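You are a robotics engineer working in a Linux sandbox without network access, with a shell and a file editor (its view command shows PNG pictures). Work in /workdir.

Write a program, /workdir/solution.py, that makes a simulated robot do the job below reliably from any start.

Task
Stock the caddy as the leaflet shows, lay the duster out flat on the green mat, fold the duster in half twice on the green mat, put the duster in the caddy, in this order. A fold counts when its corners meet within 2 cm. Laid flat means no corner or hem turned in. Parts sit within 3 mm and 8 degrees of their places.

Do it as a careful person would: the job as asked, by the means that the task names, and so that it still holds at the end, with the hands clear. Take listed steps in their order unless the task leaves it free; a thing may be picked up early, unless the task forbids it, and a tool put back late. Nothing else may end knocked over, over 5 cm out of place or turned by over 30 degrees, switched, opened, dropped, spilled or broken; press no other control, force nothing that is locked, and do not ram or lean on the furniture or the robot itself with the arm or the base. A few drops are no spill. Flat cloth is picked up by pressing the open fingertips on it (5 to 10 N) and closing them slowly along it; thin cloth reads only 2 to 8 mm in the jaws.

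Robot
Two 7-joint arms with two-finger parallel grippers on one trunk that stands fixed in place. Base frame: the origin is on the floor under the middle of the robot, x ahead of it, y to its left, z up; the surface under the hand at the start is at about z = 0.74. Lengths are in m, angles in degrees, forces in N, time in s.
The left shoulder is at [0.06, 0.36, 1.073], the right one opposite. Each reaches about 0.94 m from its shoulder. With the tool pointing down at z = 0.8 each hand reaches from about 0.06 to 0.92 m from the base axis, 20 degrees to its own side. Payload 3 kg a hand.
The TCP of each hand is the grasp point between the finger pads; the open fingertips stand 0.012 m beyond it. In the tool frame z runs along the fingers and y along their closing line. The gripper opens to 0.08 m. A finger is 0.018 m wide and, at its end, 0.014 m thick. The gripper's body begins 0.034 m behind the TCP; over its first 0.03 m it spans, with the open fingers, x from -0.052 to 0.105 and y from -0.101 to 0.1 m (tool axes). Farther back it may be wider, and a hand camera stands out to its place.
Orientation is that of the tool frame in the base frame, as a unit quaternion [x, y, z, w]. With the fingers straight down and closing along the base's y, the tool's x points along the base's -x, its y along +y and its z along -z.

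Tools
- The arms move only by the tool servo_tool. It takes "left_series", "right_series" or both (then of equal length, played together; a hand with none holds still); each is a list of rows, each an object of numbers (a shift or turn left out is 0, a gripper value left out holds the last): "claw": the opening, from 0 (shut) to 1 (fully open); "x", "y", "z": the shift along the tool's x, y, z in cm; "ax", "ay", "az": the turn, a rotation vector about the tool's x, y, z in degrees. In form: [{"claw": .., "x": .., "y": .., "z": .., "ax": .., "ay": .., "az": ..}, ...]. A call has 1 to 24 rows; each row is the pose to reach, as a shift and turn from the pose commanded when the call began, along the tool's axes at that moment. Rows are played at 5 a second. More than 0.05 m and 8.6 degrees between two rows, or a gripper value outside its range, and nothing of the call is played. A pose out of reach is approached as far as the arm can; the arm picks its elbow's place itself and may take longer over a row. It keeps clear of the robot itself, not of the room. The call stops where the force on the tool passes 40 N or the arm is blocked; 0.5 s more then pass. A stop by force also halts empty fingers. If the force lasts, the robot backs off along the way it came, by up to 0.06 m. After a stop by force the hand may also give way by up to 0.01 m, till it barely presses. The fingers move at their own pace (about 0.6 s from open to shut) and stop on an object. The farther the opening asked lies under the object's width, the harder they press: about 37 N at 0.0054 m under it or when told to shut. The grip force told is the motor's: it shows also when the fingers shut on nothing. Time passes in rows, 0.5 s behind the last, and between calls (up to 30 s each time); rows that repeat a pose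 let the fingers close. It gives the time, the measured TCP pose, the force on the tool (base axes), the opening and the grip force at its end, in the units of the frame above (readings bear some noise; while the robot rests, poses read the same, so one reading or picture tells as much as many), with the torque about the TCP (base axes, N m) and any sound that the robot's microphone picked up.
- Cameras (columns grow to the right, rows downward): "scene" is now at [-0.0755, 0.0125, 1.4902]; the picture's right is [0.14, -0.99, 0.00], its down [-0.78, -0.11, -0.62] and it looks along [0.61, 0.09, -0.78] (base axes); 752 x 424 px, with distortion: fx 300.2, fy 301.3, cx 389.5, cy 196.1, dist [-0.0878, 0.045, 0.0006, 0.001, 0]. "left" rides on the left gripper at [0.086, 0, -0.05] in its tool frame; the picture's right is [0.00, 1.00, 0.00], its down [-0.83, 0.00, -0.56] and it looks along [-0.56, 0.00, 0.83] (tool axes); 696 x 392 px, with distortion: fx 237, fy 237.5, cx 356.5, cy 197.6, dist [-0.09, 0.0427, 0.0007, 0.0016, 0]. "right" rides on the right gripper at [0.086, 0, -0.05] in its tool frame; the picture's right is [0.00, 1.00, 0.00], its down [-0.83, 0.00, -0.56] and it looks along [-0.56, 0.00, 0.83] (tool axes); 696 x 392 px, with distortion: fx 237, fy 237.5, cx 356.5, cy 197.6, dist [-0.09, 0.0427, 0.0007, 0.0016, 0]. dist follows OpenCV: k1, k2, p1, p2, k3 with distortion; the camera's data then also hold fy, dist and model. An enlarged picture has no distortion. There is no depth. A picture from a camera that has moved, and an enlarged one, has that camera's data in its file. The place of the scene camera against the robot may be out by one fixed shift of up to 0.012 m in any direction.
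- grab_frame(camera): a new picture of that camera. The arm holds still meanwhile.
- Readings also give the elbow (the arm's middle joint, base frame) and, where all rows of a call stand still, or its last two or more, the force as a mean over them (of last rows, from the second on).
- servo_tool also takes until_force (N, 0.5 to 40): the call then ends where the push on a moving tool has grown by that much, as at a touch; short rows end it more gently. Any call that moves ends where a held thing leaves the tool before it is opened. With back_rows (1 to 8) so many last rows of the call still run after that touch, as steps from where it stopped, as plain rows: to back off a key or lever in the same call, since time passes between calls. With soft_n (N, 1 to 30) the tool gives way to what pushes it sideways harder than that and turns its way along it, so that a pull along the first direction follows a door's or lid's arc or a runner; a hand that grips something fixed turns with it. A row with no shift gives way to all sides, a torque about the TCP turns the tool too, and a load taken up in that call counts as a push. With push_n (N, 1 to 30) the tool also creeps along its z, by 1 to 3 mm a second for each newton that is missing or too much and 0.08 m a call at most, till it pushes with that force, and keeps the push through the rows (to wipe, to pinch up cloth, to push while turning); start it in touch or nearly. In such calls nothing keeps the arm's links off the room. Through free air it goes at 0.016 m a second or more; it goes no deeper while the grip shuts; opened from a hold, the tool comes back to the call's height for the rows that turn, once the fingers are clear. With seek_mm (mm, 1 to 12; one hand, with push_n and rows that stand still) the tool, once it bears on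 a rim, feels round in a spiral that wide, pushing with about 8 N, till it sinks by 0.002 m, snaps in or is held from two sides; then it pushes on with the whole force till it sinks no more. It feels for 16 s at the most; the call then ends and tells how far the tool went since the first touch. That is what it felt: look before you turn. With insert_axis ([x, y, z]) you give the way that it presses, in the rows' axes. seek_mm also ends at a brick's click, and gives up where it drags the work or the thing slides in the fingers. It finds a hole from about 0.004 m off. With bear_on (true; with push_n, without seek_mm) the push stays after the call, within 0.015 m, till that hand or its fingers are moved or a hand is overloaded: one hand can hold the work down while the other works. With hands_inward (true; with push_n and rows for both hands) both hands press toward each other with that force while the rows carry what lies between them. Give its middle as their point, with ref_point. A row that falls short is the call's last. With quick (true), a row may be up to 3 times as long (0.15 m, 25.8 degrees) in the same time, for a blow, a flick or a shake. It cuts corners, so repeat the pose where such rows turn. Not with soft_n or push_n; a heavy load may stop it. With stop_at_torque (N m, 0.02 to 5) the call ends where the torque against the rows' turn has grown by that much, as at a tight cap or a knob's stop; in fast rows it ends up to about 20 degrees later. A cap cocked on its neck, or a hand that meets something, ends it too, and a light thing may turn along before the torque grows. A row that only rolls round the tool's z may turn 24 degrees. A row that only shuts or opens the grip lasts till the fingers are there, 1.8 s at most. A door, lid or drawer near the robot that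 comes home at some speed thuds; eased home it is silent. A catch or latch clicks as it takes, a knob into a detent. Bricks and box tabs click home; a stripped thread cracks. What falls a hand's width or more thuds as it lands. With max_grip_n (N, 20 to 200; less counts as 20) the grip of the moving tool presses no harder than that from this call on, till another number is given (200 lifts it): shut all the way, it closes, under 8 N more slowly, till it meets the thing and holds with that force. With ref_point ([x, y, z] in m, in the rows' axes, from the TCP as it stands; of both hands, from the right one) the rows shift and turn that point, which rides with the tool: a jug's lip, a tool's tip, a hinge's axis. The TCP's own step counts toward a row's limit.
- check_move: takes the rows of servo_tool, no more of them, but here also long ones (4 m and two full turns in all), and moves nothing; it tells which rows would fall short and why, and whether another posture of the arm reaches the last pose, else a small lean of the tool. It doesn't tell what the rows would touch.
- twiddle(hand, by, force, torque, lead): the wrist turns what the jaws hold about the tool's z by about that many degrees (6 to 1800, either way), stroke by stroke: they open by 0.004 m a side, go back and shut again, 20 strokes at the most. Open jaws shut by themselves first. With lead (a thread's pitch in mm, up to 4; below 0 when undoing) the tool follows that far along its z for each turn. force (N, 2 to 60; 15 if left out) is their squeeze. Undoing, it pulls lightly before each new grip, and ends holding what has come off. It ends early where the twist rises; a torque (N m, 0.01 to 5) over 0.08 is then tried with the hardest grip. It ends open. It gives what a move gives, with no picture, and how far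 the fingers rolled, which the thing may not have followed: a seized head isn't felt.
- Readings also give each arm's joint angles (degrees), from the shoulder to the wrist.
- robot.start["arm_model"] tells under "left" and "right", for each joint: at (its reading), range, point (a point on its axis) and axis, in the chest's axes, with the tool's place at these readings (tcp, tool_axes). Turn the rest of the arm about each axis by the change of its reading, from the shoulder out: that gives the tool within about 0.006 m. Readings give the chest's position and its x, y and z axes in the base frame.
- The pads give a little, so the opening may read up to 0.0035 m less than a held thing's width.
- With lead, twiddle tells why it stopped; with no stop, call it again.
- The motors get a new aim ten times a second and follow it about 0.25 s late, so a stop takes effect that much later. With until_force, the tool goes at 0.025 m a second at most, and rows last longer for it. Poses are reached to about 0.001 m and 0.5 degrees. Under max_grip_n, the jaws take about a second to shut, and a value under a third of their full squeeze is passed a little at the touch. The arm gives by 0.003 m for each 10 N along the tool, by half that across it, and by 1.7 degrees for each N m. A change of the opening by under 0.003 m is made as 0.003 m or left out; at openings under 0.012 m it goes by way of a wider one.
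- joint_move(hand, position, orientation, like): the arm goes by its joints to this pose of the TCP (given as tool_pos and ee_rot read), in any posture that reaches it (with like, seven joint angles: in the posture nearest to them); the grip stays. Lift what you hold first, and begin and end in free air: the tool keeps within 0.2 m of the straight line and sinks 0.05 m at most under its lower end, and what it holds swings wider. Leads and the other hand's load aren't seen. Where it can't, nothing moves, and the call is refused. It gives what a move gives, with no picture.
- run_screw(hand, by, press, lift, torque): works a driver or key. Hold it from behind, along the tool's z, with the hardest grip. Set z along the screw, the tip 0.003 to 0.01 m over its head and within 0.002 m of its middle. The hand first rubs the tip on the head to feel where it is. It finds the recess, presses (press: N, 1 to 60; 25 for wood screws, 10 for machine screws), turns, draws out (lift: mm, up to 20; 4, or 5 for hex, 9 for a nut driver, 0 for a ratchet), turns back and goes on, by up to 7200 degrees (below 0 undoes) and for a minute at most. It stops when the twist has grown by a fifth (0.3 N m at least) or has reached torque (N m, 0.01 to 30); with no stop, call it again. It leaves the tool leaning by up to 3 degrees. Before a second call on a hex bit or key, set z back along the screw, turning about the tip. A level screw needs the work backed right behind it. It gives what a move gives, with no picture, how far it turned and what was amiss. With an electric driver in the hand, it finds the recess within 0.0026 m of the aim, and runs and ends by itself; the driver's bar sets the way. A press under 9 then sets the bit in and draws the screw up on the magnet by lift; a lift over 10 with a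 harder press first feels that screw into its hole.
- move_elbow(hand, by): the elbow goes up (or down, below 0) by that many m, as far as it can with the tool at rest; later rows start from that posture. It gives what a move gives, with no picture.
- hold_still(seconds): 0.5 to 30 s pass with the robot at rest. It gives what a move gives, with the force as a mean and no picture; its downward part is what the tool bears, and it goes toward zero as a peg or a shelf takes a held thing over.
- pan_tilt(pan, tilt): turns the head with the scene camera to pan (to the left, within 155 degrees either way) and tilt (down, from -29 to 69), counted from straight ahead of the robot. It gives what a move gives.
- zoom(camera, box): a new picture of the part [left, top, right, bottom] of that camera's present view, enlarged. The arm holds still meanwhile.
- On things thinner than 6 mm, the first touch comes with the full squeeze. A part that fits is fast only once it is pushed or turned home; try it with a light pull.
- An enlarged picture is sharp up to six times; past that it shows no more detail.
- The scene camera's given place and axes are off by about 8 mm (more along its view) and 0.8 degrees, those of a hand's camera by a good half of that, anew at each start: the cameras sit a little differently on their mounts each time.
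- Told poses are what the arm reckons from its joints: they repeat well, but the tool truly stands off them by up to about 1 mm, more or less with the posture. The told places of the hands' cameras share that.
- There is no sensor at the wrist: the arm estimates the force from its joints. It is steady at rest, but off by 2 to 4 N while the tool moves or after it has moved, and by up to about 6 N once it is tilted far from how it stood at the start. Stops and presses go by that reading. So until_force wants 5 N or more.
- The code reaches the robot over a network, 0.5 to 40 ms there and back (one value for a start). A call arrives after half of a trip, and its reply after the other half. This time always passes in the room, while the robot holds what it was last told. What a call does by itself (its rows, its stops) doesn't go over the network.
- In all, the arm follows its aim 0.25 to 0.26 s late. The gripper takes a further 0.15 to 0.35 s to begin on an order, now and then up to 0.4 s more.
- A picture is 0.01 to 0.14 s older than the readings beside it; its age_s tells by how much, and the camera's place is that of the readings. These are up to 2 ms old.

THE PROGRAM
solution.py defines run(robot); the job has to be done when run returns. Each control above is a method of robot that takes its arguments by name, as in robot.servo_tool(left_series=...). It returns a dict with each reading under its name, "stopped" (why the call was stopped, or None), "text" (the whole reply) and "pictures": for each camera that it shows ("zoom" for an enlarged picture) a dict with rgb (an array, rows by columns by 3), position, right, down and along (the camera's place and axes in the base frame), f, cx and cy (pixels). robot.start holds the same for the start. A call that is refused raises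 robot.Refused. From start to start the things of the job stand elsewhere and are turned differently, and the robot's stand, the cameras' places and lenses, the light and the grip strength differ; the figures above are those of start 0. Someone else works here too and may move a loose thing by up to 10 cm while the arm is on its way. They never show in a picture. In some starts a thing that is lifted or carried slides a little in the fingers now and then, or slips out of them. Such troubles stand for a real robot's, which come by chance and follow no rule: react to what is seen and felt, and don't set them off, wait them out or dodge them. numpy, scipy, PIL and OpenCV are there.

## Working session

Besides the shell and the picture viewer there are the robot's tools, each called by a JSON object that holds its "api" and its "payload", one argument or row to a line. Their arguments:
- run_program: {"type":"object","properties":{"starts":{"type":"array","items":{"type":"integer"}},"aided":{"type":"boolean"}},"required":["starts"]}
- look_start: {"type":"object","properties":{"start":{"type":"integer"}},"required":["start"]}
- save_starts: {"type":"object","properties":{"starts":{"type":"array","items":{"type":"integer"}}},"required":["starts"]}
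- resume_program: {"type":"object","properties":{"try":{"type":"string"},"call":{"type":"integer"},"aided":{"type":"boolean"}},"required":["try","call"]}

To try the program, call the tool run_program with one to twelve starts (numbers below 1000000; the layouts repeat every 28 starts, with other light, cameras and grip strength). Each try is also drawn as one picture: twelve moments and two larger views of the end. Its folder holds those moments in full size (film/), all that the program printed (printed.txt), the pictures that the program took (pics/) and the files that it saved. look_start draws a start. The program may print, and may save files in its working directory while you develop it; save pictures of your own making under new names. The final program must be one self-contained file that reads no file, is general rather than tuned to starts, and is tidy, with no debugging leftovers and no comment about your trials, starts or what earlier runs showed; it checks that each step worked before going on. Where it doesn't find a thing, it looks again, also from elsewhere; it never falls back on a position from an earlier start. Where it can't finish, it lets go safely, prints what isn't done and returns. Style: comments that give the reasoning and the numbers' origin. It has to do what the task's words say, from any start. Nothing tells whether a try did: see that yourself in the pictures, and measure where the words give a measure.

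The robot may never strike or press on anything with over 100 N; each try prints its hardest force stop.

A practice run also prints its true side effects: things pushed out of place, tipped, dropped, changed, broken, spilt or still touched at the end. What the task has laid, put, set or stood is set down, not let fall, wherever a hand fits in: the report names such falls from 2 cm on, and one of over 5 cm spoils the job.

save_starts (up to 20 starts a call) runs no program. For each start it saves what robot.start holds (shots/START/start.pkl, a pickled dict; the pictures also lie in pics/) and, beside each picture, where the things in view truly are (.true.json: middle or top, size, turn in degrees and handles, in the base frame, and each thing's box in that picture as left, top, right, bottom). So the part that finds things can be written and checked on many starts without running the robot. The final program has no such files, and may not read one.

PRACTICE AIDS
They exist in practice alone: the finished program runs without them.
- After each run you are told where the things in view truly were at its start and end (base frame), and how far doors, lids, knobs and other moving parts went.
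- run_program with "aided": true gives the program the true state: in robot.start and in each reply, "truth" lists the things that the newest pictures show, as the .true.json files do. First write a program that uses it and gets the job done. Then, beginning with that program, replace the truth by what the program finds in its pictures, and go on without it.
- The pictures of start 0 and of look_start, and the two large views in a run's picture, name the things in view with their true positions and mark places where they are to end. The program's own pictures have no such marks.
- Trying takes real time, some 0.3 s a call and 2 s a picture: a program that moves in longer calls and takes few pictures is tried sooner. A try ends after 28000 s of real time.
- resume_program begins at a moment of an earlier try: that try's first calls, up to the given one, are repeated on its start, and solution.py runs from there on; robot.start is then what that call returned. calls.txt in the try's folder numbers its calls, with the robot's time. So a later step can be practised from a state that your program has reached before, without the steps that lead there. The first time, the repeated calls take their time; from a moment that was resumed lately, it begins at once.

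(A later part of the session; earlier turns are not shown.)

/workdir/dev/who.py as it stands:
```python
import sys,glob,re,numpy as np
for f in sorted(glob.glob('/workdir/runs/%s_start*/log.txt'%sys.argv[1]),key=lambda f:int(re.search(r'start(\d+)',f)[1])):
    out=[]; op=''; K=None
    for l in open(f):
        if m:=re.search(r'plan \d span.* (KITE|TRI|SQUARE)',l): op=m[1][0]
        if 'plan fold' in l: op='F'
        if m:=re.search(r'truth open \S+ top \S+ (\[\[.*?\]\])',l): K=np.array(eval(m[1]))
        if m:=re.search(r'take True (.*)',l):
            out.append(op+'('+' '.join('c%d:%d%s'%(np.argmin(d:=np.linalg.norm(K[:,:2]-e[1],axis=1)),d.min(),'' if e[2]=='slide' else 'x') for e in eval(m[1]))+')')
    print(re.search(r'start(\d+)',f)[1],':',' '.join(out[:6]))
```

{"api": "run_program", "payload": {
  "starts": [0,1,2,5,7,9,11,14,15,20,22,23],
  "aided": true
}}

```text
start 0: the program ran to its end; ended at 436 s after 178 calls; force stops 0; side effects: none; picture: runs/056_start0/film.png
truly, at the start (base frame, m): graphite tube middle [0.495, 0.454, 0.767], turned -4.0 degrees; brass slide middle [0.368, 0.49, 0.77], turned 4.0 degrees; fret oil bottle middle [0.646, 0.491, 0.777], turned -171.0 degrees; string wax stick middle [0.29, 0.421, 0.774], turned -73.0 degrees; guitar polish bottle middle [0.616, 0.416, 0.785], turned 46.0 degrees; soundhole humidifier middle [0.541, 0.492, 0.777], turned 73.0 degrees; duster middle [0.69, -0.06, 0.756], its own corners [[0.599, -0.012, 0.75], [0.599, -0.071, 0.744], [0.789, -0.057, 0.741], [0.726, 0.032, 0.745]], 31% lying open; green mat top [0.437, 0.017, 0.742], turned 90.0 degrees; caddy top [0.422, 0.323, 0.746], turned 90.0 degrees; burnt valve middle [0.585, -0.322, 0.829], turned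 -90.0 degrees; thumb nut middle [0.585, -0.36, 0.886], turned -90.0 degrees; retainer bar middle [0.585, -0.36, 0.874], turned -90.0 degrees; pickup cover middle [0.417, 0.668, 0.751], turned -90.0 degrees; amplifier chassis middle [0.62, -0.36, 0.815], turned -90.0 degrees; burnt valve middle [0.585, -0.398, 0.829], turned -90.0 degrees; black coil middle [0.389, 0.968, 0.746], turned -90.0 degrees
truly, at the end (base frame, m): graphite tube middle [0.495, 0.454, 0.767], turned -4.0 degrees; brass slide middle [0.368, 0.49, 0.77], turned 4.0 degrees; fret oil bottle middle [0.646, 0.491, 0.777], turned -171.0 degrees; string wax stick middle [0.29, 0.421, 0.774], turned -73.0 degrees; guitar polish bottle middle [0.616, 0.416, 0.785], turned 46.0 degrees; soundhole humidifier middle [0.541, 0.492, 0.777], turned 73.0 degrees; duster middle [0.348, -0.049, 0.752], its own corners [[0.274, 0.061, 0.767], [0.264, -0.014, 0.753], [0.383, -0.104, 0.758], [0.387, -0.119, 0.743]], 33% lying open; green mat top [0.437, 0.017, 0.742], turned 90.0 degrees; caddy top [0.422, 0.323, 0.746], turned 90.0 degrees; small pickup ring middle [0.487, -0.85, 0.757], turned 0.0 degrees; parts board middle [0.567, -0.85, 0.749], turned -90.0 degrees; thumb nut middle [0.585, -0.36, 0.886], turned -90.0 degrees; burnt valve middle [0.585, -0.322, 0.829], turned -90.0 degrees; retainer bar middle [0.585, -0.36, 0.874], turned -90.0 degrees; scrap tray middle [0.487, -0.635, 0.756], turned -90.0 degrees
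not flat

start 1: the program ran to its end; ended at 516 s after 211 calls; force stops 0; side effects: none; picture: runs/056_start1/film.png
truly, at the start (base frame, m): graphite tube middle [0.34, 0.468, 0.767], turned 81.0 degrees; brass slide middle [0.287, 0.4, 0.77], turned -102.0 degrees; fret oil bottle middle [0.529, 0.477, 0.777], turned -50.0 degrees; string wax stick middle [0.43, 0.481, 0.774], turned 30.0 degrees; guitar polish bottle middle [0.617, 0.39, 0.785], turned 44.0 degrees; soundhole humidifier middle [0.582, 0.494, 0.777], turned -107.0 degrees; duster middle [0.75, -0.026, 0.756], its own corners [[0.706, 0.028, 0.741], [0.672, -0.032, 0.746], [0.851, -0.085, 0.741], [0.789, 0.06, 0.743]], 31% lying open; green mat top [0.437, 0.017, 0.742], turned 90.0 degrees; caddy top [0.422, 0.323, 0.746], turned 90.0 degrees; caddy middle [0.447, 0.323, 0.755], turned -90.0 degrees; pickup cover middle [0.417, 0.668, 0.751], turned -90.0 degrees; pole piece middle [0.547, 0.644, 0.76], turned -90.0 degrees; pole piece middle [0.547, 0.677, 0.76], turned -90.0 degrees; pole piece middle [0.597, 0.644, 0.76], turned -90.0 degrees; burnt valve middle [0.585, -0.322, 0.829], turned -90.0 degrees; pole piece middle [0.547, 0.71, 0.76], turned -90.0 degrees
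truly, at the end (base frame, m): graphite tube middle [0.34, 0.468, 0.767], turned 81.0 degrees; brass slide middle [0.287, 0.4, 0.77], turned -102.0 degrees; fret oil bottle middle [0.529, 0.477, 0.777], turned -50.0 degrees; string wax stick middle [0.43, 0.481, 0.774], turned 30.0 degrees; guitar polish bottle middle [0.617, 0.39, 0.785], turned 44.0 degrees; soundhole humidifier middle [0.582, 0.494, 0.777], turned -107.0 degrees; duster middle [0.432, 0.002, 0.757], its own corners [[0.383, -0.004, 0.742], [0.469, 0.086, 0.743], [0.534, -0.108, 0.743], [0.447, 0.067, 0.746]], 28% lying open; green mat top [0.437, 0.017, 0.742], turned 90.0 degrees; caddy top [0.422, 0.323, 0.746], turned 90.0 degrees; small pickup ring middle [0.487, -0.85, 0.757], turned 0.0 degrees; parts board middle [0.567, -0.85, 0.749], turned -90.0 degrees; scrap tray middle [0.487, -0.635, 0.756], turned -90.0 degrees; caddy middle [0.447, 0.323, 0.755], turned -90.0 degrees
not flat

start 2: the program ran to its end; ended at 443 s after 181 calls; force stops 1, the hardest at 40 N; side effects: none; picture: runs/056_start2/film.png
truly, at the start (base frame, m): graphite tube middle [0.292, 0.54, 0.767], turned -44.0 degrees; brass slide middle [0.341, 0.575, 0.77], turned 46.0 degrees; fret oil bottle middle [0.555, 0.57, 0.777], turned -100.0 degrees; string wax stick middle [0.615, 0.42, 0.774], turned 86.0 degrees; guitar polish bottle middle [0.491, 0.599, 0.785], turned -91.0 degrees; soundhole humidifier middle [0.656, 0.535, 0.777], turned -101.0 degrees; duster middle [0.748, 0.074, 0.76], its own corners [[0.673, 0.127, 0.741], [0.677, 0.07, 0.744], [0.845, 0.007, 0.741], [0.813, 0.14, 0.743]], 29% lying open; green mat top [0.437, 0.117, 0.742], turned 90.0 degrees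; caddy top [0.422, 0.423, 0.746], turned 90.0 degrees; caddy middle [0.447, 0.423, 0.755], turned -90.0 degrees; pickup cover middle [0.417, 0.768, 0.751], turned -90.0 degrees; pole piece middle [0.547, 0.744, 0.76], turned -90.0 degrees; pole piece middle [0.597, 0.744, 0.76], turned -90.0 degrees; pole piece middle [0.547, 0.777, 0.76], turned -90.0 degrees; burnt valve middle [0.585, -0.222, 0.829], turned -90.0 degrees; thumb nut middle [0.585, -0.26, 0.886], turned -90.0 degrees
truly, at the end (base frame, m): graphite tube middle [0.292, 0.54, 0.767], turned -44.0 degrees; brass slide middle [0.341, 0.575, 0.77], turned 46.0 degrees; fret oil bottle middle [0.555, 0.57, 0.777], turned -100.0 degrees; string wax stick middle [0.615, 0.42, 0.774], turned 86.0 degrees; guitar polish bottle middle [0.491, 0.599, 0.785], turned -91.0 degrees; soundhole humidifier middle [0.656, 0.535, 0.777], turned -101.0 degrees; duster middle [0.397, 0.12, 0.751], its own corners [[0.36, 0.249, 0.743], [0.46, 0.112, 0.743], [0.377, -0.032, 0.755], [0.472, 0.136, 0.758]], 34% lying open; green mat top [0.437, 0.117, 0.742], turned 90.0 degrees; caddy top [0.422, 0.423, 0.746], turned 90.0 degrees; pickup cover middle [0.417, 0.768, 0.751], turned -90.0 degrees; pole piece middle [0.547, 0.843, 0.76], turned -90.0 degrees; pole piece middle [0.547, 0.81, 0.76], turned -90.0 degrees; maple spacer middle [0.579, 0.918, 0.758], turned -90.0 degrees; pole piece middle [0.547, 0.777, 0.76], turned -90.0 degrees; pickup parts board middle [0.567, 0.918, 0.747], turned -90.0 degrees; pole piece middle [0.597, 0.843, 0.76], turned -90.0 degrees
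not flat

start 5: the program ran to its end; ended at 449 s after 199 calls; force stops 3, the hardest at 44 N; side effects: none; picture: runs/056_start5/film.png
truly, at the start (base frame, m): graphite tube middle [0.637, 0.48, 0.767], turned -71.0 degrees; brass slide middle [0.49, 0.474, 0.77], turned -140.0 degrees; fret oil bottle middle [0.626, 0.355, 0.777], turned 111.0 degrees; string wax stick middle [0.275, 0.37, 0.774], turned 50.0 degrees; guitar polish bottle middle [0.411, 0.468, 0.785], turned -171.0 degrees; soundhole humidifier middle [0.637, 0.427, 0.777], turned -179.0 degrees; duster middle [0.684, -0.017, 0.754], its own corners [[0.626, 0.032, 0.741], [0.588, -0.039, 0.751], [0.789, -0.014, 0.741], [0.694, 0.076, 0.743]], 34% lying open; green mat top [0.437, 0.017, 0.742], turned 90.0 degrees; caddy top [0.422, 0.323, 0.746], turned 90.0 degrees; pickup cover middle [0.417, 0.668, 0.751], turned -90.0 degrees; black coil middle [0.389, 0.968, 0.746], turned -90.0 degrees; pole piece middle [0.547, 0.743, 0.76], turned -90.0 degrees; pole piece middle [0.547, 0.71, 0.76], turned -90.0 degrees; pole piece middle [0.547, 0.677, 0.76], turned -90.0 degrees; leaflet middle [0.793, 0.302, 0.873], turned -90.0 degrees; pole piece middle [0.547, 0.644, 0.76], turned -90.0 degrees
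truly, at the end (base frame, m): graphite tube middle [0.637, 0.48, 0.767], turned -71.0 degrees; brass slide middle [0.49, 0.474, 0.77], turned -140.0 degrees; fret oil bottle middle [0.626, 0.355, 0.777], turned 111.0 degrees; string wax stick middle [0.275, 0.37, 0.774], turned 50.0 degrees; guitar polish bottle middle [0.411, 0.468, 0.785], turned -171.0 degrees; soundhole humidifier middle [0.637, 0.427, 0.777], turned -179.0 degrees; duster middle [0.405, 0.003, 0.751], its own corners [[0.447, 0.015, 0.743], [0.289, 0.076, 0.743], [0.423, 0.036, 0.744], [0.536, -0.087, 0.743]], 47% lying open; green mat top [0.437, 0.017, 0.742], turned 90.0 degrees; caddy top [0.422, 0.323, 0.746], turned 90.0 degrees; black coil middle [0.389, 0.968, 0.746], turned -90.0 degrees; cream coil middle [0.445, 0.968, 0.746], turned -90.0 degrees; bar magnet middle [0.524, 0.936, 0.758], turned -90.0 degrees; maple spacer middle [0.579, 0.818, 0.758], turned -90.0 degrees; base plate middle [0.589, 0.936, 0.762], turned -90.0 degrees; pole piece middle [0.547, 0.743, 0.76], turned -90.0 degrees; pickup parts board middle [0.567, 0.818, 0.747], turned -90.0 degrees
not flat

start 7: the program ran to its end; ended at 656 s after 267 calls; force stops 2, the hardest at 40 N; side effects: none; picture: runs/056_start7/film.png
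truly, at the start (base frame, m): graphite tube middle [0.416, 0.451, 0.767], turned 87.0 degrees; brass slide middle [0.343, 0.46, 0.77], turned 114.0 degrees; fret oil bottle middle [0.488, 0.495, 0.777], turned -86.0 degrees; string wax stick middle [0.54, 0.474, 0.774], turned 119.0 degrees; guitar polish bottle middle [0.399, 0.494, 0.785], turned -89.0 degrees; soundhole humidifier middle [0.616, 0.476, 0.777], turned -87.0 degrees; duster middle [0.778, -0.019, 0.756], its own corners [[0.716, 0.052, 0.743], [0.693, -0.016, 0.745], [0.875, -0.045, 0.741], [0.8, 0.076, 0.742]], 33% lying open; green mat top [0.487, 0.017, 0.742], turned 90.0 degrees; caddy top [0.472, 0.323, 0.746], turned 90.0 degrees; pickup cover middle [0.467, 0.668, 0.751], turned -90.0 degrees; pole piece middle [0.597, 0.644, 0.76], turned -90.0 degrees; pole piece middle [0.597, 0.677, 0.76], turned -90.0 degrees; caddy middle [0.497, 0.323, 0.755], turned -90.0 degrees; pole piece middle [0.647, 0.644, 0.76], turned -90.0 degrees; pole piece middle [0.597, 0.71, 0.76], turned -90.0 degrees; pole piece middle [0.647, 0.677, 0.76], turned -90.0 degrees
truly, at the end (base frame, m): graphite tube middle [0.416, 0.451, 0.767], turned 87.0 degrees; brass slide middle [0.343, 0.46, 0.77], turned 114.0 degrees; fret oil bottle middle [0.488, 0.495, 0.777], turned -86.0 degrees; string wax stick middle [0.54, 0.474, 0.774], turned 119.0 degrees; guitar polish bottle middle [0.399, 0.494, 0.785], turned -89.0 degrees; soundhole humidifier middle [0.616, 0.476, 0.777], turned -87.0 degrees; duster middle [0.471, 0.314, 0.75], its own corners [[0.412, 0.25, 0.755], [0.419, 0.249, 0.751], [0.406, 0.265, 0.756], [0.423, 0.255, 0.769]], 25% lying open; green mat top [0.487, 0.017, 0.742], turned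 90.0 degrees; caddy top [0.472, 0.323, 0.746], turned 90.0 degrees; caddy middle [0.497, 0.323, 0.755], turned -90.0 degrees; small pickup ring middle [0.537, -0.85, 0.757], turned 0.0 degrees; parts board middle [0.617, -0.85, 0.749], turned -90.0 degrees; pole piece middle [0.597, 0.644, 0.76], turned -90.0 degrees; pickup cover middle [0.467, 0.668, 0.751], turned -90.0 degrees; pole piece middle [0.647, 0.644, 0.76], turned -90.0 degrees; pole piece middle [0.597, 0.677, 0.76], turned -90.0 degrees

start 9: the program ran to its end; ended at 453 s after 180 calls; force stops 1, the hardest at 40 N; side effects: none; picture: runs/056_start9/film.png
truly, at the start (base frame, m): graphite tube middle [0.325, 0.472, 0.767], turned -47.0 degrees; brass slide middle [0.285, 0.327, 0.77], turned 140.0 degrees; fret oil bottle middle [0.392, 0.514, 0.777], turned -164.0 degrees; string wax stick middle [0.55, 0.465, 0.774], turned -121.0 degrees; guitar polish bottle middle [0.605, 0.498, 0.785], turned -97.0 degrees; soundhole humidifier middle [0.627, 0.339, 0.777], turned -127.0 degrees; duster middle [0.694, 0.008, 0.755], its own corners [[0.612, 0.078, 0.755], [0.611, 0.015, 0.746], [0.778, -0.025, 0.741], [0.695, 0.099, 0.749]], 33% lying open; green mat top [0.437, 0.017, 0.742], turned 90.0 degrees; caddy top [0.422, 0.323, 0.746], turned 90.0 degrees; caddy middle [0.447, 0.323, 0.755], turned -90.0 degrees; pole piece middle [0.547, 0.644, 0.76], turned -90.0 degrees; pole piece middle [0.597, 0.644, 0.76], turned -90.0 degrees; pickup cover middle [0.417, 0.668, 0.751], turned -90.0 degrees; pole piece middle [0.547, 0.677, 0.76], turned -90.0 degrees; pole piece middle [0.597, 0.677, 0.76], turned -90.0 degrees; pole piece middle [0.547, 0.71, 0.76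], turned -90.0 degrees
truly, at the end (base frame, m): graphite tube middle [0.325, 0.472, 0.767], turned -47.0 degrees; brass slide middle [0.285, 0.327, 0.77], turned 140.0 degrees; fret oil bottle middle [0.392, 0.514, 0.777], turned -164.0 degrees; string wax stick middle [0.55, 0.465, 0.774], turned -121.0 degrees; guitar polish bottle middle [0.605, 0.498, 0.785], turned -97.0 degrees; soundhole humidifier middle [0.627, 0.339, 0.777], turned -127.0 degrees; duster middle [0.497, 0.047, 0.755], its own corners [[0.343, 0.126, 0.75], [0.528, 0.037, 0.747], [0.573, -0.042, 0.743], [0.432, -0.014, 0.747]], 32% lying open; green mat top [0.437, 0.017, 0.742], turned 90.0 degrees; caddy top [0.422, 0.323, 0.746], turned 90.0 degrees; black coil middle [0.389, 0.968, 0.746], turned -90.0 degrees; cream coil middle [0.445, 0.968, 0.746], turned -90.0 degrees; bar magnet middle [0.524, 0.936, 0.758], turned -90.0 degrees; maple spacer middle [0.579, 0.818, 0.758], turned -90.0 degrees; base plate middle [0.589, 0.936, 0.762], turned -90.0 degrees; pole piece middle [0.547, 0.743, 0.76], turned -90.0 degrees; pickup parts board middle [0.567, 0.818, 0.747], turned -90.0 degrees
not flat

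start 11: the program ran to its end; ended at 576 s after 215 calls; force stops 2, the hardest at 40 N; side effects: none; picture: runs/056_start11/film.png
truly, at the start (base frame, m): graphite tube middle [0.457, 0.592, 0.767], turned 80.0 degrees; brass slide middle [0.348, 0.562, 0.77], turned -138.0 degrees; fret oil bottle middle [0.286, 0.496, 0.777], turned 31.0 degrees; string wax stick middle [0.522, 0.576, 0.774], turned 78.0 degrees; guitar polish bottle middle [0.612, 0.502, 0.785], turned 2.0 degrees; soundhole humidifier middle [0.592, 0.591, 0.777], turned 84.0 degrees; duster middle [0.734, 0.07, 0.756], its own corners [[0.685, 0.096, 0.741], [0.635, 0.05, 0.753], [0.829, 0.048, 0.743], [0.755, 0.165, 0.742]], 34% lying open; green mat top [0.437, 0.117, 0.742], turned 90.0 degrees; caddy top [0.422, 0.423, 0.746], turned 90.0 degrees; caddy middle [0.447, 0.423, 0.755], turned -90.0 degrees; burnt valve middle [0.585, -0.222, 0.829], turned -90.0 degrees; thumb nut middle [0.585, -0.26, 0.886], turned -90.0 degrees; retainer bar middle [0.585, -0.26, 0.874], turned -90.0 degrees; pickup cover middle [0.417, 0.768, 0.751], turned -90.0 degrees; pole piece middle [0.547, 0.744, 0.76], turned -90.0 degrees; burnt valve middle [0.585, -0.298, 0.829], turned -90.0 degrees
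truly, at the end (base frame, m): graphite tube middle [0.457, 0.592, 0.767], turned 80.0 degrees; brass slide middle [0.348, 0.562, 0.77], turned -138.0 degrees; fret oil bottle middle [0.286, 0.496, 0.777], turned 31.0 degrees; string wax stick middle [0.522, 0.576, 0.774], turned 78.0 degrees; guitar polish bottle middle [0.612, 0.502, 0.785], turned 2.0 degrees; soundhole humidifier middle [0.592, 0.591, 0.777], turned 84.0 degrees; duster middle [0.371, 0.09, 0.757], its own corners [[0.364, -0.031, 0.754], [0.374, 0.033, 0.743], [0.403, 0.119, 0.745], [0.393, 0.173, 0.743]], 28% lying open; green mat top [0.437, 0.117, 0.742], turned 90.0 degrees; caddy top [0.422, 0.423, 0.746], turned 90.0 degrees; small pickup ring middle [0.487, -0.75, 0.757], turned 0.0 degrees; parts board middle [0.567, -0.75, 0.749], turned -90.0 degrees; thumb nut middle [0.585, -0.26, 0.886], turned -90.0 degrees; burnt valve middle [0.585, -0.222, 0.829], turned -90.0 degrees; retainer bar middle [0.585, -0.26, 0.874], turned -90.0 degrees
not flat

start 14: the program ran to its end; ended at 445 s after 191 calls; force stops 0; side effects: none; picture: runs/056_start14/film.png
truly, at the start (base frame, m): graphite tube middle [0.66, 0.592, 0.767], turned -173.0 degrees; brass slide middle [0.458, 0.623, 0.77], turned -165.0 degrees; fret oil bottle middle [0.521, 0.616, 0.777], turned 9.0 degrees; string wax stick middle [0.66, 0.635, 0.774], turned -116.0 degrees; guitar polish bottle middle [0.664, 0.446, 0.785], turned -166.0 degrees; soundhole humidifier middle [0.707, 0.603, 0.777], turned 29.0 degrees; duster middle [0.775, 0.093, 0.754], its own corners [[0.725, 0.155, 0.741], [0.673, 0.104, 0.752], [0.881, 0.059, 0.741], [0.804, 0.184, 0.742]], 36% lying open;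 green mat top [0.487, 0.167, 0.742], turned 90.0 degrees; caddy top [0.472, 0.473, 0.746], turned 90.0 degrees; thumb nut middle [0.635, -0.21, 0.886], turned -90.0 degrees; burnt valve middle [0.635, -0.172, 0.829], turned -90.0 degrees; retainer bar middle [0.635, -0.21, 0.874], turned -90.0 degrees; burnt valve middle [0.635, -0.248, 0.829], turned -90.0 degrees; pickup cover middle [0.467, 0.818, 0.751], turned -90.0 degrees; amplifier chassis middle [0.67, -0.21, 0.815], turned -90.0 degrees
truly, at the end (base frame, m): graphite tube middle [0.66, 0.592, 0.767], turned -173.0 degrees; brass slide middle [0.458, 0.623, 0.77], turned -165.0 degrees; fret oil bottle middle [0.521, 0.616, 0.777], turned 9.0 degrees; string wax stick middle [0.66, 0.635, 0.774], turned -116.0 degrees; guitar polish bottle middle [0.664, 0.446, 0.785], turned -166.0 degrees; soundhole humidifier middle [0.707, 0.603, 0.777], turned 29.0 degrees; duster middle [0.486, 0.16, 0.746], its own corners [[0.614, 0.282, 0.745], [0.595, 0.041, 0.752], [0.37, 0.032, 0.743], [0.371, 0.272, 0.755]], 87% lying open; green mat top [0.487, 0.167, 0.742], turned 90.0 degrees; caddy top [0.472, 0.473, 0.746], turned 90.0 degrees; small pickup ring middle [0.537, -0.7, 0.757], turned 0.0 degrees; thumb nut middle [0.635, -0.21, 0.886], turned -90.0 degrees; burnt valve middle [0.635, -0.172, 0.829], turned -90.0 degrees; retainer bar middle [0.635, -0.21, 0.874], turned -90.0 degrees; parts board middle [0.617, -0.7, 0.749], turned -90.0 degrees
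not flat

start 15: the program ran to its end; ended at 429 s after 179 calls; force stops 3, the hardest at 48 N; side effects: none; picture: runs/056_start15/film.png
truly, at the start (base frame, m): graphite tube middle [0.338, 0.555, 0.767], turned -62.0 degrees; brass slide middle [0.554, 0.639, 0.77], turned 101.0 degrees; fret oil bottle middle [0.416, 0.612, 0.777], turned -14.0 degrees; string wax stick middle [0.702, 0.552, 0.774], turned 74.0 degrees; guitar polish bottle middle [0.604, 0.636, 0.785], turned 71.0 degrees; soundhole humidifier middle [0.68, 0.453, 0.777], turned 178.0 degrees; duster middle [0.795, 0.123, 0.756], its own corners [[0.753, 0.192, 0.741], [0.712, 0.139, 0.75], [0.892, 0.085, 0.741], [0.846, 0.201, 0.744]], 30% lying open; green mat top [0.487, 0.167, 0.742], turned 90.0 degrees; caddy top [0.472, 0.473, 0.746], turned 90.0 degrees; caddy middle [0.497, 0.473, 0.755], turned -90.0 degrees; pickup cover middle [0.467, 0.818, 0.751], turned -90.0 degrees; pole piece middle [0.597, 0.794, 0.76], turned -90.0 degrees; thumb nut middle [0.635, -0.21, 0.886], turned -90.0 degrees; burnt valve middle [0.635, -0.172, 0.829], turned -90.0 degrees; retainer bar middle [0.635, -0.21, 0.874], turned -90.0 degrees; pole piece middle [0.597, 0.827, 0.76], turned -90.0 degrees
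truly, at the end (base frame, m): graphite tube middle [0.338, 0.555, 0.767], turned -62.0 degrees; brass slide middle [0.554, 0.639, 0.77], turned 101.0 degrees; fret oil bottle middle [0.416, 0.612, 0.777], turned -14.0 degrees; string wax stick middle [0.702, 0.552, 0.774], turned 74.0 degrees; guitar polish bottle middle [0.604, 0.636, 0.785], turned 71.0 degrees; soundhole humidifier middle [0.68, 0.453, 0.777], turned 178.0 degrees; duster middle [0.513, 0.191, 0.758], its own corners [[0.507, 0.336, 0.753], [0.475, 0.157, 0.764], [0.577, 0.06, 0.747], [0.525, 0.131, 0.743]], 29% lying open; green mat top [0.487, 0.167, 0.742], turned 90.0 degrees; caddy top [0.472, 0.473, 0.746], turned 90.0 degrees; small pickup ring middle [0.537, -0.7, 0.757], turned 0.0 degrees; parts board middle [0.617, -0.7, 0.749], turned -90.0 degrees
not flat

start 20: the program ran to its end; ended at 497 s after 206 calls; force stops 2, the hardest at 40 N; side effects: none; picture: runs/056_start20/film.png
truly, at the start (base frame, m): graphite tube middle [0.635, 0.532, 0.767], turned 176.0 degrees; brass slide middle [0.371, 0.584, 0.77], turned 89.0 degrees; fret oil bottle middle [0.437, 0.58, 0.777], turned -27.0 degrees; string wax stick middle [0.308, 0.571, 0.774], turned 111.0 degrees; guitar polish bottle middle [0.531, 0.57, 0.785], turned 85.0 degrees; soundhole humidifier middle [0.644, 0.583, 0.777], turned 3.0 degrees; duster middle [0.72, 0.078, 0.755], its own corners [[0.651, 0.129, 0.744], [0.623, 0.054, 0.747], [0.816, 0.08, 0.742], [0.71, 0.166, 0.743]], 33% lying open; green mat top [0.437, 0.117, 0.742], turned 90.0 degrees; caddy top [0.422, 0.423, 0.746], turned 90.0 degrees; caddy middle [0.447, 0.423, 0.755], turned -90.0 degrees; pole piece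 middle [0.547, 0.744, 0.76], turned -90.0 degrees; pickup cover middle [0.417, 0.768, 0.751], turned -90.0 degrees; burnt valve middle [0.585, -0.222, 0.829], turned -90.0 degrees; pole piece middle [0.597, 0.744, 0.76], turned -90.0 degrees; pole piece middle [0.547, 0.777, 0.76], turned -90.0 degrees; thumb nut middle [0.585, -0.26, 0.886], turned -90.0 degrees
truly, at the end (base frame, m): graphite tube middle [0.635, 0.532, 0.767], turned 176.0 degrees; brass slide middle [0.371, 0.584, 0.77], turned 89.0 degrees; fret oil bottle middle [0.437, 0.58, 0.777], turned -27.0 degrees; string wax stick middle [0.308, 0.571, 0.774], turned 111.0 degrees; guitar polish bottle middle [0.531, 0.57, 0.785], turned 85.0 degrees; soundhole humidifier middle [0.644, 0.583, 0.777], turned 3.0 degrees; duster middle [0.452, 0.131, 0.756], its own corners [[0.369, 0.049, 0.755], [0.448, 0.086, 0.747], [0.558, 0.229, 0.747], [0.455, 0.141, 0.747]], 38% lying open; green mat top [0.437, 0.117, 0.742], turned 90.0 degrees; caddy top [0.422, 0.423, 0.746], turned 90.0 degrees; pickup cover middle [0.417, 0.768, 0.751], turned -90.0 degrees; pole piece middle [0.547, 0.843, 0.76], turned -90.0 degrees; pole piece middle [0.547, 0.81, 0.76], turned -90.0 degrees; bar magnet middle [0.524, 1.036, 0.758], turned -90.0 degrees; maple spacer middle [0.579, 0.918, 0.758], turned -90.0 degrees; pole piece middle [0.547, 0.777, 0.76], turned -90.0 degrees; pickup parts board middle [0.567, 0.918, 0.747], turned -90.0 degrees
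not flat

start 22: the program ran to its end; ended at 543 s after 216 calls; force stops 4, the hardest at 40 N; side effects: none; picture: runs/056_start22/film.png
truly, at the start (base frame, m): graphite tube middle [0.371, 0.568, 0.767], turned 91.0 degrees; brass slide middle [0.277, 0.425, 0.77], turned 64.0 degrees; fret oil bottle middle [0.598, 0.585, 0.777], turned -131.0 degrees; string wax stick middle [0.466, 0.588, 0.774], turned 28.0 degrees; guitar polish bottle middle [0.537, 0.612, 0.785], turned -114.0 degrees; soundhole humidifier middle [0.629, 0.486, 0.777], turned 129.0 degrees; duster middle [0.738, 0.061, 0.756], its own corners [[0.652, 0.095, 0.741], [0.655, 0.021, 0.75], [0.819, 0.094, 0.741], [0.759, 0.147, 0.742]], 28% lying open; green mat top [0.437, 0.117, 0.742], turned 90.0 degrees; caddy top [0.422, 0.423, 0.746], turned 90.0 degrees; caddy middle [0.447, 0.423, 0.755], turned -90.0 degrees; pickup cover middle [0.417, 0.768, 0.751], turned -90.0 degrees; pole piece middle [0.547, 0.744, 0.76], turned -90.0 degrees; burnt valve middle [0.585, -0.222, 0.829], turned -90.0 degrees; pole piece middle [0.547, 0.777, 0.76], turned -90.0 degrees; thumb nut middle [0.585, -0.26, 0.886], turned -90.0 degrees; leaflet middle [0.78, 0.403, 0.873], turned -94.0 degrees
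truly, at the end (base frame, m): graphite tube middle [0.371, 0.568, 0.767], turned 91.0 degrees; brass slide middle [0.277, 0.425, 0.77], turned 64.0 degrees; fret oil bottle middle [0.598, 0.585, 0.777], turned -131.0 degrees; string wax stick middle [0.466, 0.588, 0.774], turned 28.0 degrees; guitar polish bottle middle [0.537, 0.612, 0.785], turned -114.0 degrees; soundhole humidifier middle [0.629, 0.486, 0.777], turned 129.0 degrees; duster middle [0.462, 0.15, 0.746], its own corners [[0.504, 0.012, 0.743], [0.587, 0.232, 0.764], [0.377, 0.178, 0.749], [0.312, 0.081, 0.745]], 70% lying open; green mat top [0.437, 0.117, 0.742], turned 90.0 degrees; caddy top [0.422, 0.423, 0.746], turned 90.0 degrees; small pickup ring middle [0.487, -0.75, 0.757], turned 0.0 degrees; parts board middle [0.567, -0.75, 0.749], turned -90.0 degrees; thumb nut middle [0.585, -0.26, 0.886], turned -90.0 degrees; burnt valve middle [0.585, -0.222, 0.829], turned -90.0 degrees; retainer bar middle [0.585, -0.26, 0.874], turned -90.0 degrees
not flat

start 23: the program ran to its end; ended at 421 s after 178 calls; force stops 1, the hardest at 40 N; side effects: none; picture: runs/056_start23/film.png
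truly, at the start (base frame, m): graphite tube middle [0.289, 0.598, 0.767], turned -177.0 degrees; brass slide middle [0.329, 0.693, 0.77], turned 158.0 degrees; fret oil bottle middle [0.489, 0.727, 0.777], turned 28.0 degrees; string wax stick middle [0.622, 0.563, 0.774], turned -96.0 degrees; guitar polish bottle middle [0.629, 0.677, 0.785], turned -176.0 degrees; soundhole humidifier middle [0.606, 0.618, 0.777], turned -70.0 degrees; duster middle [0.696, 0.164, 0.755], its own corners [[0.643, 0.24, 0.741], [0.604, 0.177, 0.747], [0.795, 0.106, 0.741], [0.738, 0.237, 0.742]], 29% lying open; green mat top [0.437, 0.217, 0.742], turned 90.0 degrees; caddy top [0.422, 0.523, 0.746], turned 90.0 degrees; thumb nut middle [0.585, -0.16, 0.886], turned -90.0 degrees; retainer bar middle [0.585, -0.16, 0.874], turned -90.0 degrees; burnt valve middle [0.585, -0.122, 0.829], turned -90.0 degrees; burnt valve middle [0.585, -0.198, 0.829], turned -90.0 degrees; amplifier chassis middle [0.62, -0.16, 0.815], turned -90.0 degrees; pickup cover middle [0.417, 0.868, 0.751], turned -90.0 degrees
truly, at the end (base frame, m): brass slide middle [0.329, 0.693, 0.77], turned 158.0 degrees; fret oil bottle middle [0.489, 0.727, 0.777], turned 28.0 degrees; string wax stick middle [0.622, 0.563, 0.774], turned -96.0 degrees; guitar polish bottle middle [0.629, 0.677, 0.785], turned -176.0 degrees; soundhole humidifier middle [0.606, 0.618, 0.777], turned -70.0 degrees; duster middle [0.416, 0.21, 0.75], its own corners [[0.446, 0.214, 0.743], [0.269, 0.136, 0.741], [0.406, 0.173, 0.744], [0.54, 0.292, 0.744]], 56% lying open; green mat top [0.437, 0.217, 0.742], turned 90.0 degrees; caddy top [0.422, 0.523, 0.746], turned 90.0 degrees; pickup parts board middle [0.567,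 1.018, 0.747], turned -90.0 degrees; thumb nut middle [0.585, -0.16, 0.886], turned -90.0 degrees; burnt valve middle [0.585, -0.122, 0.829], turned -90.0 degrees; retainer bar middle [0.585, -0.16, 0.874], turned -90.0 degrees
not flat
```

```bash
cd /workdir && python3 dev/who.py 056 | cut -c1-220 | head -120
```

```text
0 : K(c1:32x) S(c3:24x c0:22x) S(c3:23x c1:31x) K(c2:28x) T(c3:32x c0:27x)
1 : K(c0:33x) K(c2:35x) S(c3:48x c2:29x) S(c1:32x c0:8x) K(c2:42x) S(c2:27x c0:44x)
2 : K(c1:24x) S(c2:27x c0:28x) S(c2:26x c0:39x)
5 : K(c1:34x) K(c3:35x) T(c3:35x c1:34x) T(c3:37x c1:35x) T(c3:41x c1:41x)
7 : K(c1:34x) S(c3:27x c1:31x) S(c3:28x c0:23x) K(c2:35x) T(c2:30x c0:27x) S(c2:22x c1:35x)
9 : K(c1:35x) K(c2:24x) S(c2:14x c0:25x) S(c2:12x c1:25x) K(c0:41x) T(c0:35x c2:27x)
11 : K(c1:36x) T(c1:26x c3:37x) S(c2:31x c3:71x) T(c3:53x c1:36x) S(c0:49x c3:47x) S(c0:24x c3:39x)
14 : K(c3:47x) K(c1:32x) T(c1:42x c3:39x) S(c0:7x c3:32x) S(c1:42 c0:44) S(c2:44 c3:40)
15 : K(c0:36x) T(c2:37x c0:32x) S(c3:24x c0:30x) S(c3:33x c0:46x) K(c2:34x)
20 : K(c1:36x) S(c3:21x c0:18x) S(c1:24x c2:17x) K(c3:35x) S(c1:20x c3:7x) S(c1:34x c3:10x)
22 : K(c1:42x) T(c1:40x c0:24x) S(c2:26x c1:28x) T(c3:35x c1:34x) S(c0:21x c1:15x)
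23 : K(c0:43x) S(c2:25x c1:18x) S(c3:35x c0:29x) K(c3:27x)
```

```bash
cd /workdir && cat dev/zv.py dev/who.py dev/sum.py; cat src/60_outline.py
```

```text
exec(open('/workdir/dev/offline.py').read())
# enlarged top views (with true corners) of the LOOKs of some runs: zv.py size first:last run...
W=int(sys.argv[1]); sl=slice(*[int(x) if x else None for x in sys.argv[2].split(':')]); ims=[]; rows=[]
for run in sys.argv[3:]:
    V=[d for d in load(run) if 'held' in d][sl]; row=[]
    for d in V:
        t=[t for t in d['truth'] or [] if t['name']=='duster']; v=mkview(d)
        K=(np.array(t[0]['own_corners'])-d['origin'])@d['axes']; c=(np.array(t[0].get('middle') or t[0].get('center') or t[0].get('centre'))-d['origin'])@d['axes']; h=0.17 if t[0]['lies_open']>0.33 else 0.11
        im=bgr(v.colours(level_grid(c[:2],h,0.006,2*h/W))[0][::-1,::-1])[:W,:W].copy()
        for i,k in enumerate(K): 
            u=(int((h-(k[1]-c[1]))/(2*h)*W),int((h-(k[0]-c[0]))/(2*h)*W)); cv2.circle(im,u,2,(255,0,0),-1); cv2.putText(im,str(i),(u[0]+3,u[1]-3),0,.35,(255,0,0),1)
        g=sorted(int(1000*length(K[i]-K[j])) for i in range(4) for j in range(i))
        row.append(label(im,'%s %.2f %s'%(run[9:],t[0]['lies_open'],g[:2] if t[0]['lies_open']>0.33 else g[-1])))
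    rows.append(row)
n=max(map(len,rows)); per=max(1,1700//(W*n))
sheet([r[i] if i<len(r) else np.zeros((W,W,3),np.uint8) for r in rows for i in range(n)],n*per)
import sys,glob,re,numpy as np
for f in sorted(glob.glob('/workdir/runs/%s_start*/log.txt'%sys.argv[1]),key=lambda f:int(re.search(r'start(\d+)',f)[1])):
    out=[]; op=''; K=None
    for l in open(f):
        if m:=re.search(r'plan \d span.* (KITE|TRI|SQUARE)',l): op=m[1][0]
        if 'plan fold' in l: op='F'
        if m:=re.search(r'truth open \S+ top \S+ (\[\[.*?\]\])',l): K=np.array(eval(m[1]))
        if m:=re.search(r'take True (.*)',l):
            out.append(op+'('+' '.join('c%d:%d%s'%(np.argmin(d:=np.linalg.norm(K[:,:2]-e[1],axis=1)),d.min(),'' if e[2]=='slide' else 'x') for e in eval(m[1]))+')')
    print(re.search(r'start(\d+)',f)[1],':',' '.join(out[:6]))
import sys,glob,re
# one line per op
for f in sorted(glob.glob('/workdir/runs/%s_start*/log.txt'%sys.argv[1]),key=lambda f:int(re.search(r'start(\d+)',f)[1])):
    out=[]; op=''
    for l in open(f):
        if m:=re.search(r'plan \d span.* (KITE|TRI|SQUARE)',l): op=m[1][0]
        if 'plan fold' in l: op='F'
        if m:=re.search(r'take (True|False) (.*)',l): op+=('' if m[1]=='True' else '-miss')+('j' if any(e[3]>5 for e in eval(m[2])) else '')
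        if 'smooth' in l: op='sm'
        if m:=re.search(r'LOOK area (\S+).*sides \[(.*?)\] short \[(.*?)\]',l):
            a=float(m[1]); out.append('%s %.2f'%(op,a)+(' L%d s%s'%(min(map(float,m[2].split())),','.join(x[:-1] for x in m[3].split())) if a>0.9 else '')); op=''
        if m:=re.search(r'truth open (\S+)',l): out[-1]+=' (%s)'%m[1][1:] if float(m[1])>0.85 else ''
        if re.match('FLAT|FOLD|IRON|STOW|UNF',l): out.append(l.split()[0])
    print(re.search(r'start(\d+)',f)[1],':',' | '.join(out))


# ------------------------------------------------------------------------ seeing the duster

def on_table(points, margin=0.0):
    xy = np.asarray(points)[..., :2]
    return ((xy > TABLE[0] + margin) & (xy < TABLE[1] - margin)).all(-1)


def orange(view, points, caddy):
    """Which of the points show the duster's colour, and which show at all.

    The limit lies halfway between the duster and the mat or table. Wood is nearer to it in hue, so
    the test is stricter on the caddy's walls and on the benches."""
    shades, seen = view.colours(points, view.shades)
    red, green, blue = np.moveaxis(shades, -1, 0)
    wood = ~on_table(points) | caddy.walls(points, 0.012)
    return seen & (red - green > np.where(wood, 0.47, 0.22)) & (green - blue > np.where(wood, 0.3, 0.08)), seen


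# A pointed place of the outline, the way from it into the cloth, and the chance that it is a corner.
Tip = namedtuple("Tip", "point inward chance")


class Shape:
    """The duster as seen from above: its outline, counter-clockwise and with a point every
    millimetre, and the tightest box round it."""

    def __init__(self, outline, whole, view):
        ring = outline if cv2.contourArea(outline.astype(np.float32), True) > 0 else outline[::-1]
        ring = ndimage.gaussian_filter1d(ring, 0.8, axis=0, mode="wrap")
        marks = np.cumsum(np.linalg.norm(ring - np.roll(ring, 1, 0), axis=1))
        self.outline = np.stack([np.interp(np.arange(0, marks[-1], 0.001), marks, ring[:, i], period=marks[-1]) for i in (0, 1)], 1)
        self.whole, self.view = whole, view
        points = self.outline.astype(np.float32) * 1000
        moments = cv2.moments(points)
        self.area = moments["m00"] / 1e6
        self.middle = np.array([moments["m10"], moments["m01"]]) / moments["m00"] / 1000
        box = cv2.boxPoints(cv2.minAreaRect(points)).astype(float) / 1000
        self.box = np.array(sorted(box, key=lambda corner: heading(corner - box.mean(0))))
        self.corners = self.frame()
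        self.sides = sides(self.corners)
        self.middles = self.corners + self.sides / 2
        self.lengths = np.linalg.norm(self.sides, axis=1)
        self.shortfalls = np.array([length(corner - self.nearest(corner)) for corner in self.corners])

    def nearest(self, point):
        return self.outline[np.argmin(np.linalg.norm(self.outline - point, axis=1))]

    def point(self, index):
        return self.outline[index % len(self.outline)]

    def bends(self, reach):
        """By how much the outline turns left at each point, over `reach` mm either way."""
        a, b = self.outline - np.roll(self.outline, reach, 0), np.roll(self.outline, -reach, 0) - self.outline
        return np.degrees(np.arctan2(a[:, 0] * b[:, 1] - a[:, 1] * b[:, 0], (a * b).sum(1)))

    def signs(self, index, held):
        """What speaks for a corner of the duster at this point of the outline."""
        point = self.point(index)
        trailing = lately_held = 0.0
        if held is not None:
            chord = held[-1] - held[0]
            share = np.clip((self.outline - held[0]) @ chord / (chord @ chord + 1e-9), 0, 1)
            depths = np.linalg.norm(self.outline - held[0] - share[:, None] * chord, axis=1)
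            trailing = math.exp((depths[index] - depths.max()) / 0.025)
            lately_held = math.exp(-np.linalg.norm(held - point, axis=1).min() / 0.04)
        far = np.clip((np.linalg.norm(self.outline - point, axis=1).max() - 0.28) / 0.05, 0, 1)
        square = math.exp(-sum(((self.bends(reach)[index] - 88) / 30) ** 2 for reach in (8, 25)) / 2)
        return np.array([1, trailing, lately_held, far, square])

    def tips(self, held):
        bends, tips = self.bends(12), []
        for index in np.flatnonzero((bends > 35) & (bends == ndimage.maximum_filter1d(bends, 25, mode="wrap"))):
            inward = leftward(unit(self.point(index + 22) - self.point(index - 22)))
            tips.append(Tip(self.point(index), inward, 1 / (1 + math.exp(-self.signs(index, held) @ [-2.2, 3.2, 3.0, 1.5, 1.5]))))
        return tips

    def frame(self):
        """Where the straight lines along the four sides meet: the corners as they would lie if none
        of them curled."""
        normals, offsets = [], []
        for corner, side in zip(self.box, sides(self.box)):
            along, inward = (self.outline - corner) @ unit(side), (self.outline - corner) @ leftward(unit(side))
            middle = (np.abs(along / length(side) - 0.5) < 0.33) & (inward < 0.04)
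            slope, start = np.polyfit(along[middle], inward[middle], 1) if middle.sum() > 20 else (0, 0)
            normals.append(leftward(unit(side)) - slope * unit(side))
            offsets.append(normals[-1] @ corner + start)
        return np.array([np.linalg.lstsq([normals[i - 1], normals[i]], [offsets[i - 1], offsets[i]], rcond=None)[0] for i in range(4)])

    def facing(self, direction):
        """The number of the side that faces this way."""
        return int(np.argmax(self.sides @ leftward(direction) / self.lengths))


def sides(corners):
    """From each corner to the next."""
    return np.roll(corners, -1, 0) - corners


def shape_in(view, caddy, middle, half, step):
    """The largest orange patch within `half` of this place, if it is large enough to be the duster."""
    grid = level_grid(middle, half, MAT_TOP + 0.002, step)
    mask, seen = orange(view, grid, caddy)
    patch = next(blobs(ndimage.binary_opening(mask, iterations=2)), None)
    if patch is None or patch.sum() * step ** 2 < 0.004:
        return None
    patch = ndimage.binary_dilation(patch, iterations=3, mask=mask)   # gives the corners their tips back
    outline = max(cv2.findContours(patch.astype(np.uint8), cv2.RETR_EXTERNAL, cv2.CHAIN_APPROX_NONE)[0], key=len)[:, 0]
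    whole = not (patch & ~ndimage.binary_erosion(seen, iterations=2)).any()
    return Shape(grid[outline[:, 1], outline[:, 0], :2], whole, view)


def find_duster(rig, caddy, expected):
    """Look straight down on the duster: where it is expected, and else all over the table."""
    places = [expected, [0.12, 0], [0.3, 0], [0, 0.3], [0, -0.15], [0.2, 0.3]]
    for _ in range(9):
        if not places:
            break
        view = look_from(rig, HANDS, at(places.pop(0), 0), 0.42, opening=FULL_OPENING)
        shape = shape_in(view, caddy, [0.12, 0.1], [0.36, 0.5], 0.003)
        if shape and shape.whole:
            low, high = shape.outline.min(0) - 0.02, shape.outline.max(0) + 0.02
            enlarged = rig.zoom(view, [at(point + 0.02 * unit(point - shape.middle), 0) for point in shape.outline[::5]])
            return shape_in(enlarged, caddy, (low + high) / 2, (high - low) / 2, 0.001) or shape
        if shape:
            places.insert(0, shape.middle)
    raise Unfinished("the duster can't be found")
```

```bash
cd /workdir && python3 dev/sum.py 056; echo; python3 dev/sum.py 053; python3 dev/zv.py 190 0: 056_start0 056_start2 056_start5 056_start9 056_start11 056_start15 056_start23
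```

```text
0 :  0.33 | K-missj 0.33 | K-missj 0.34 | K 0.31 | Sj 0.30 | S-missj 0.31 | Sj 0.30 | K 0.30 | T 0.35 | UNFINISHED
1 :  0.32 | K 0.23 | K 0.32 | Sj 0.29 | S 0.23 | K 0.32 | S 0.42 | S 0.31 | K 0.29 | UNFINISHED
2 :  0.29 | Kj 0.21 | S 0.32 | S-missj 0.31 | S-missj 0.31 | S-missj 0.31 | Sj 0.35 | K-missj 0.35 | K-missj 0.35 | UNFINISHED
5 :  0.34 | K 0.56 | T-missj 0.56 | T-missj 0.56 | K 0.55 | Tj 0.56 | T 0.55 | T-missj 0.55 | T 0.50 | UNFINISHED
7 :  0.34 | Kj 0.34 | Sj 0.47 | S 0.58 | K 0.41 | T 0.44 | S 0.82 | S 1.00 L246 s11,1,15,6 (.95) | FLAT | F 0.49 | FOLD1 | F 0.27 | FOLD2 |  0.28 | STOWED
9 :  0.34 | Kj 0.32 | S-missj 0.31 | K 0.30 | S 0.52 | S 0.38 | K-missj 0.38 | K 0.36 | T 0.33 | UNFINISHED
11 :  0.35 | K 0.39 | T 0.45 | S 0.57 | Tj 0.32 | S-missj 0.33 | Sj 0.27 | S-missj 0.28 | S 0.30 | UNFINISHED
14 :  0.38 | K-missj 0.38 | Kj 0.37 | Kj 0.56 | T-missj 0.57 | T 0.45 | S 0.83 | S 0.92 L211 s1,4,5,2 (.88) | S 0.93 L221 s3,3,7,10 (.87) | UNFINISHED
15 :  0.30 | K 0.40 | T 0.49 | S-missj 0.50 | S-missj 0.49 | S 0.45 | S-missj 0.45 | S 0.44 | K 0.29 | UNFINISHED
20 :  0.34 | Kj 0.45 | Sj 0.39 | S-missj 0.41 | Sj 0.59 | K 0.31 | S 0.33 | Sj 0.42 | K 0.39 | UNFINISHED
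22 :  0.28 | K 0.42 | T-missj 0.44 | T 0.43 | S 0.51 | T 0.40 | S-missj 0.39 | S-missj 0.38 | S 0.73 | UNFINISHED
23 :  0.30 | K-missj 0.31 | K-missj 0.32 | K 0.29 | S 0.29 | S 0.29 | K-missj 0.29 | K 0.59 | T-missj 0.60 | UNFINISHED

14 :  1.02 L246 s6,7,12,2 (.97) |  1.03 L250 s3,4,1,7 (.98) | Fj 0.51
```

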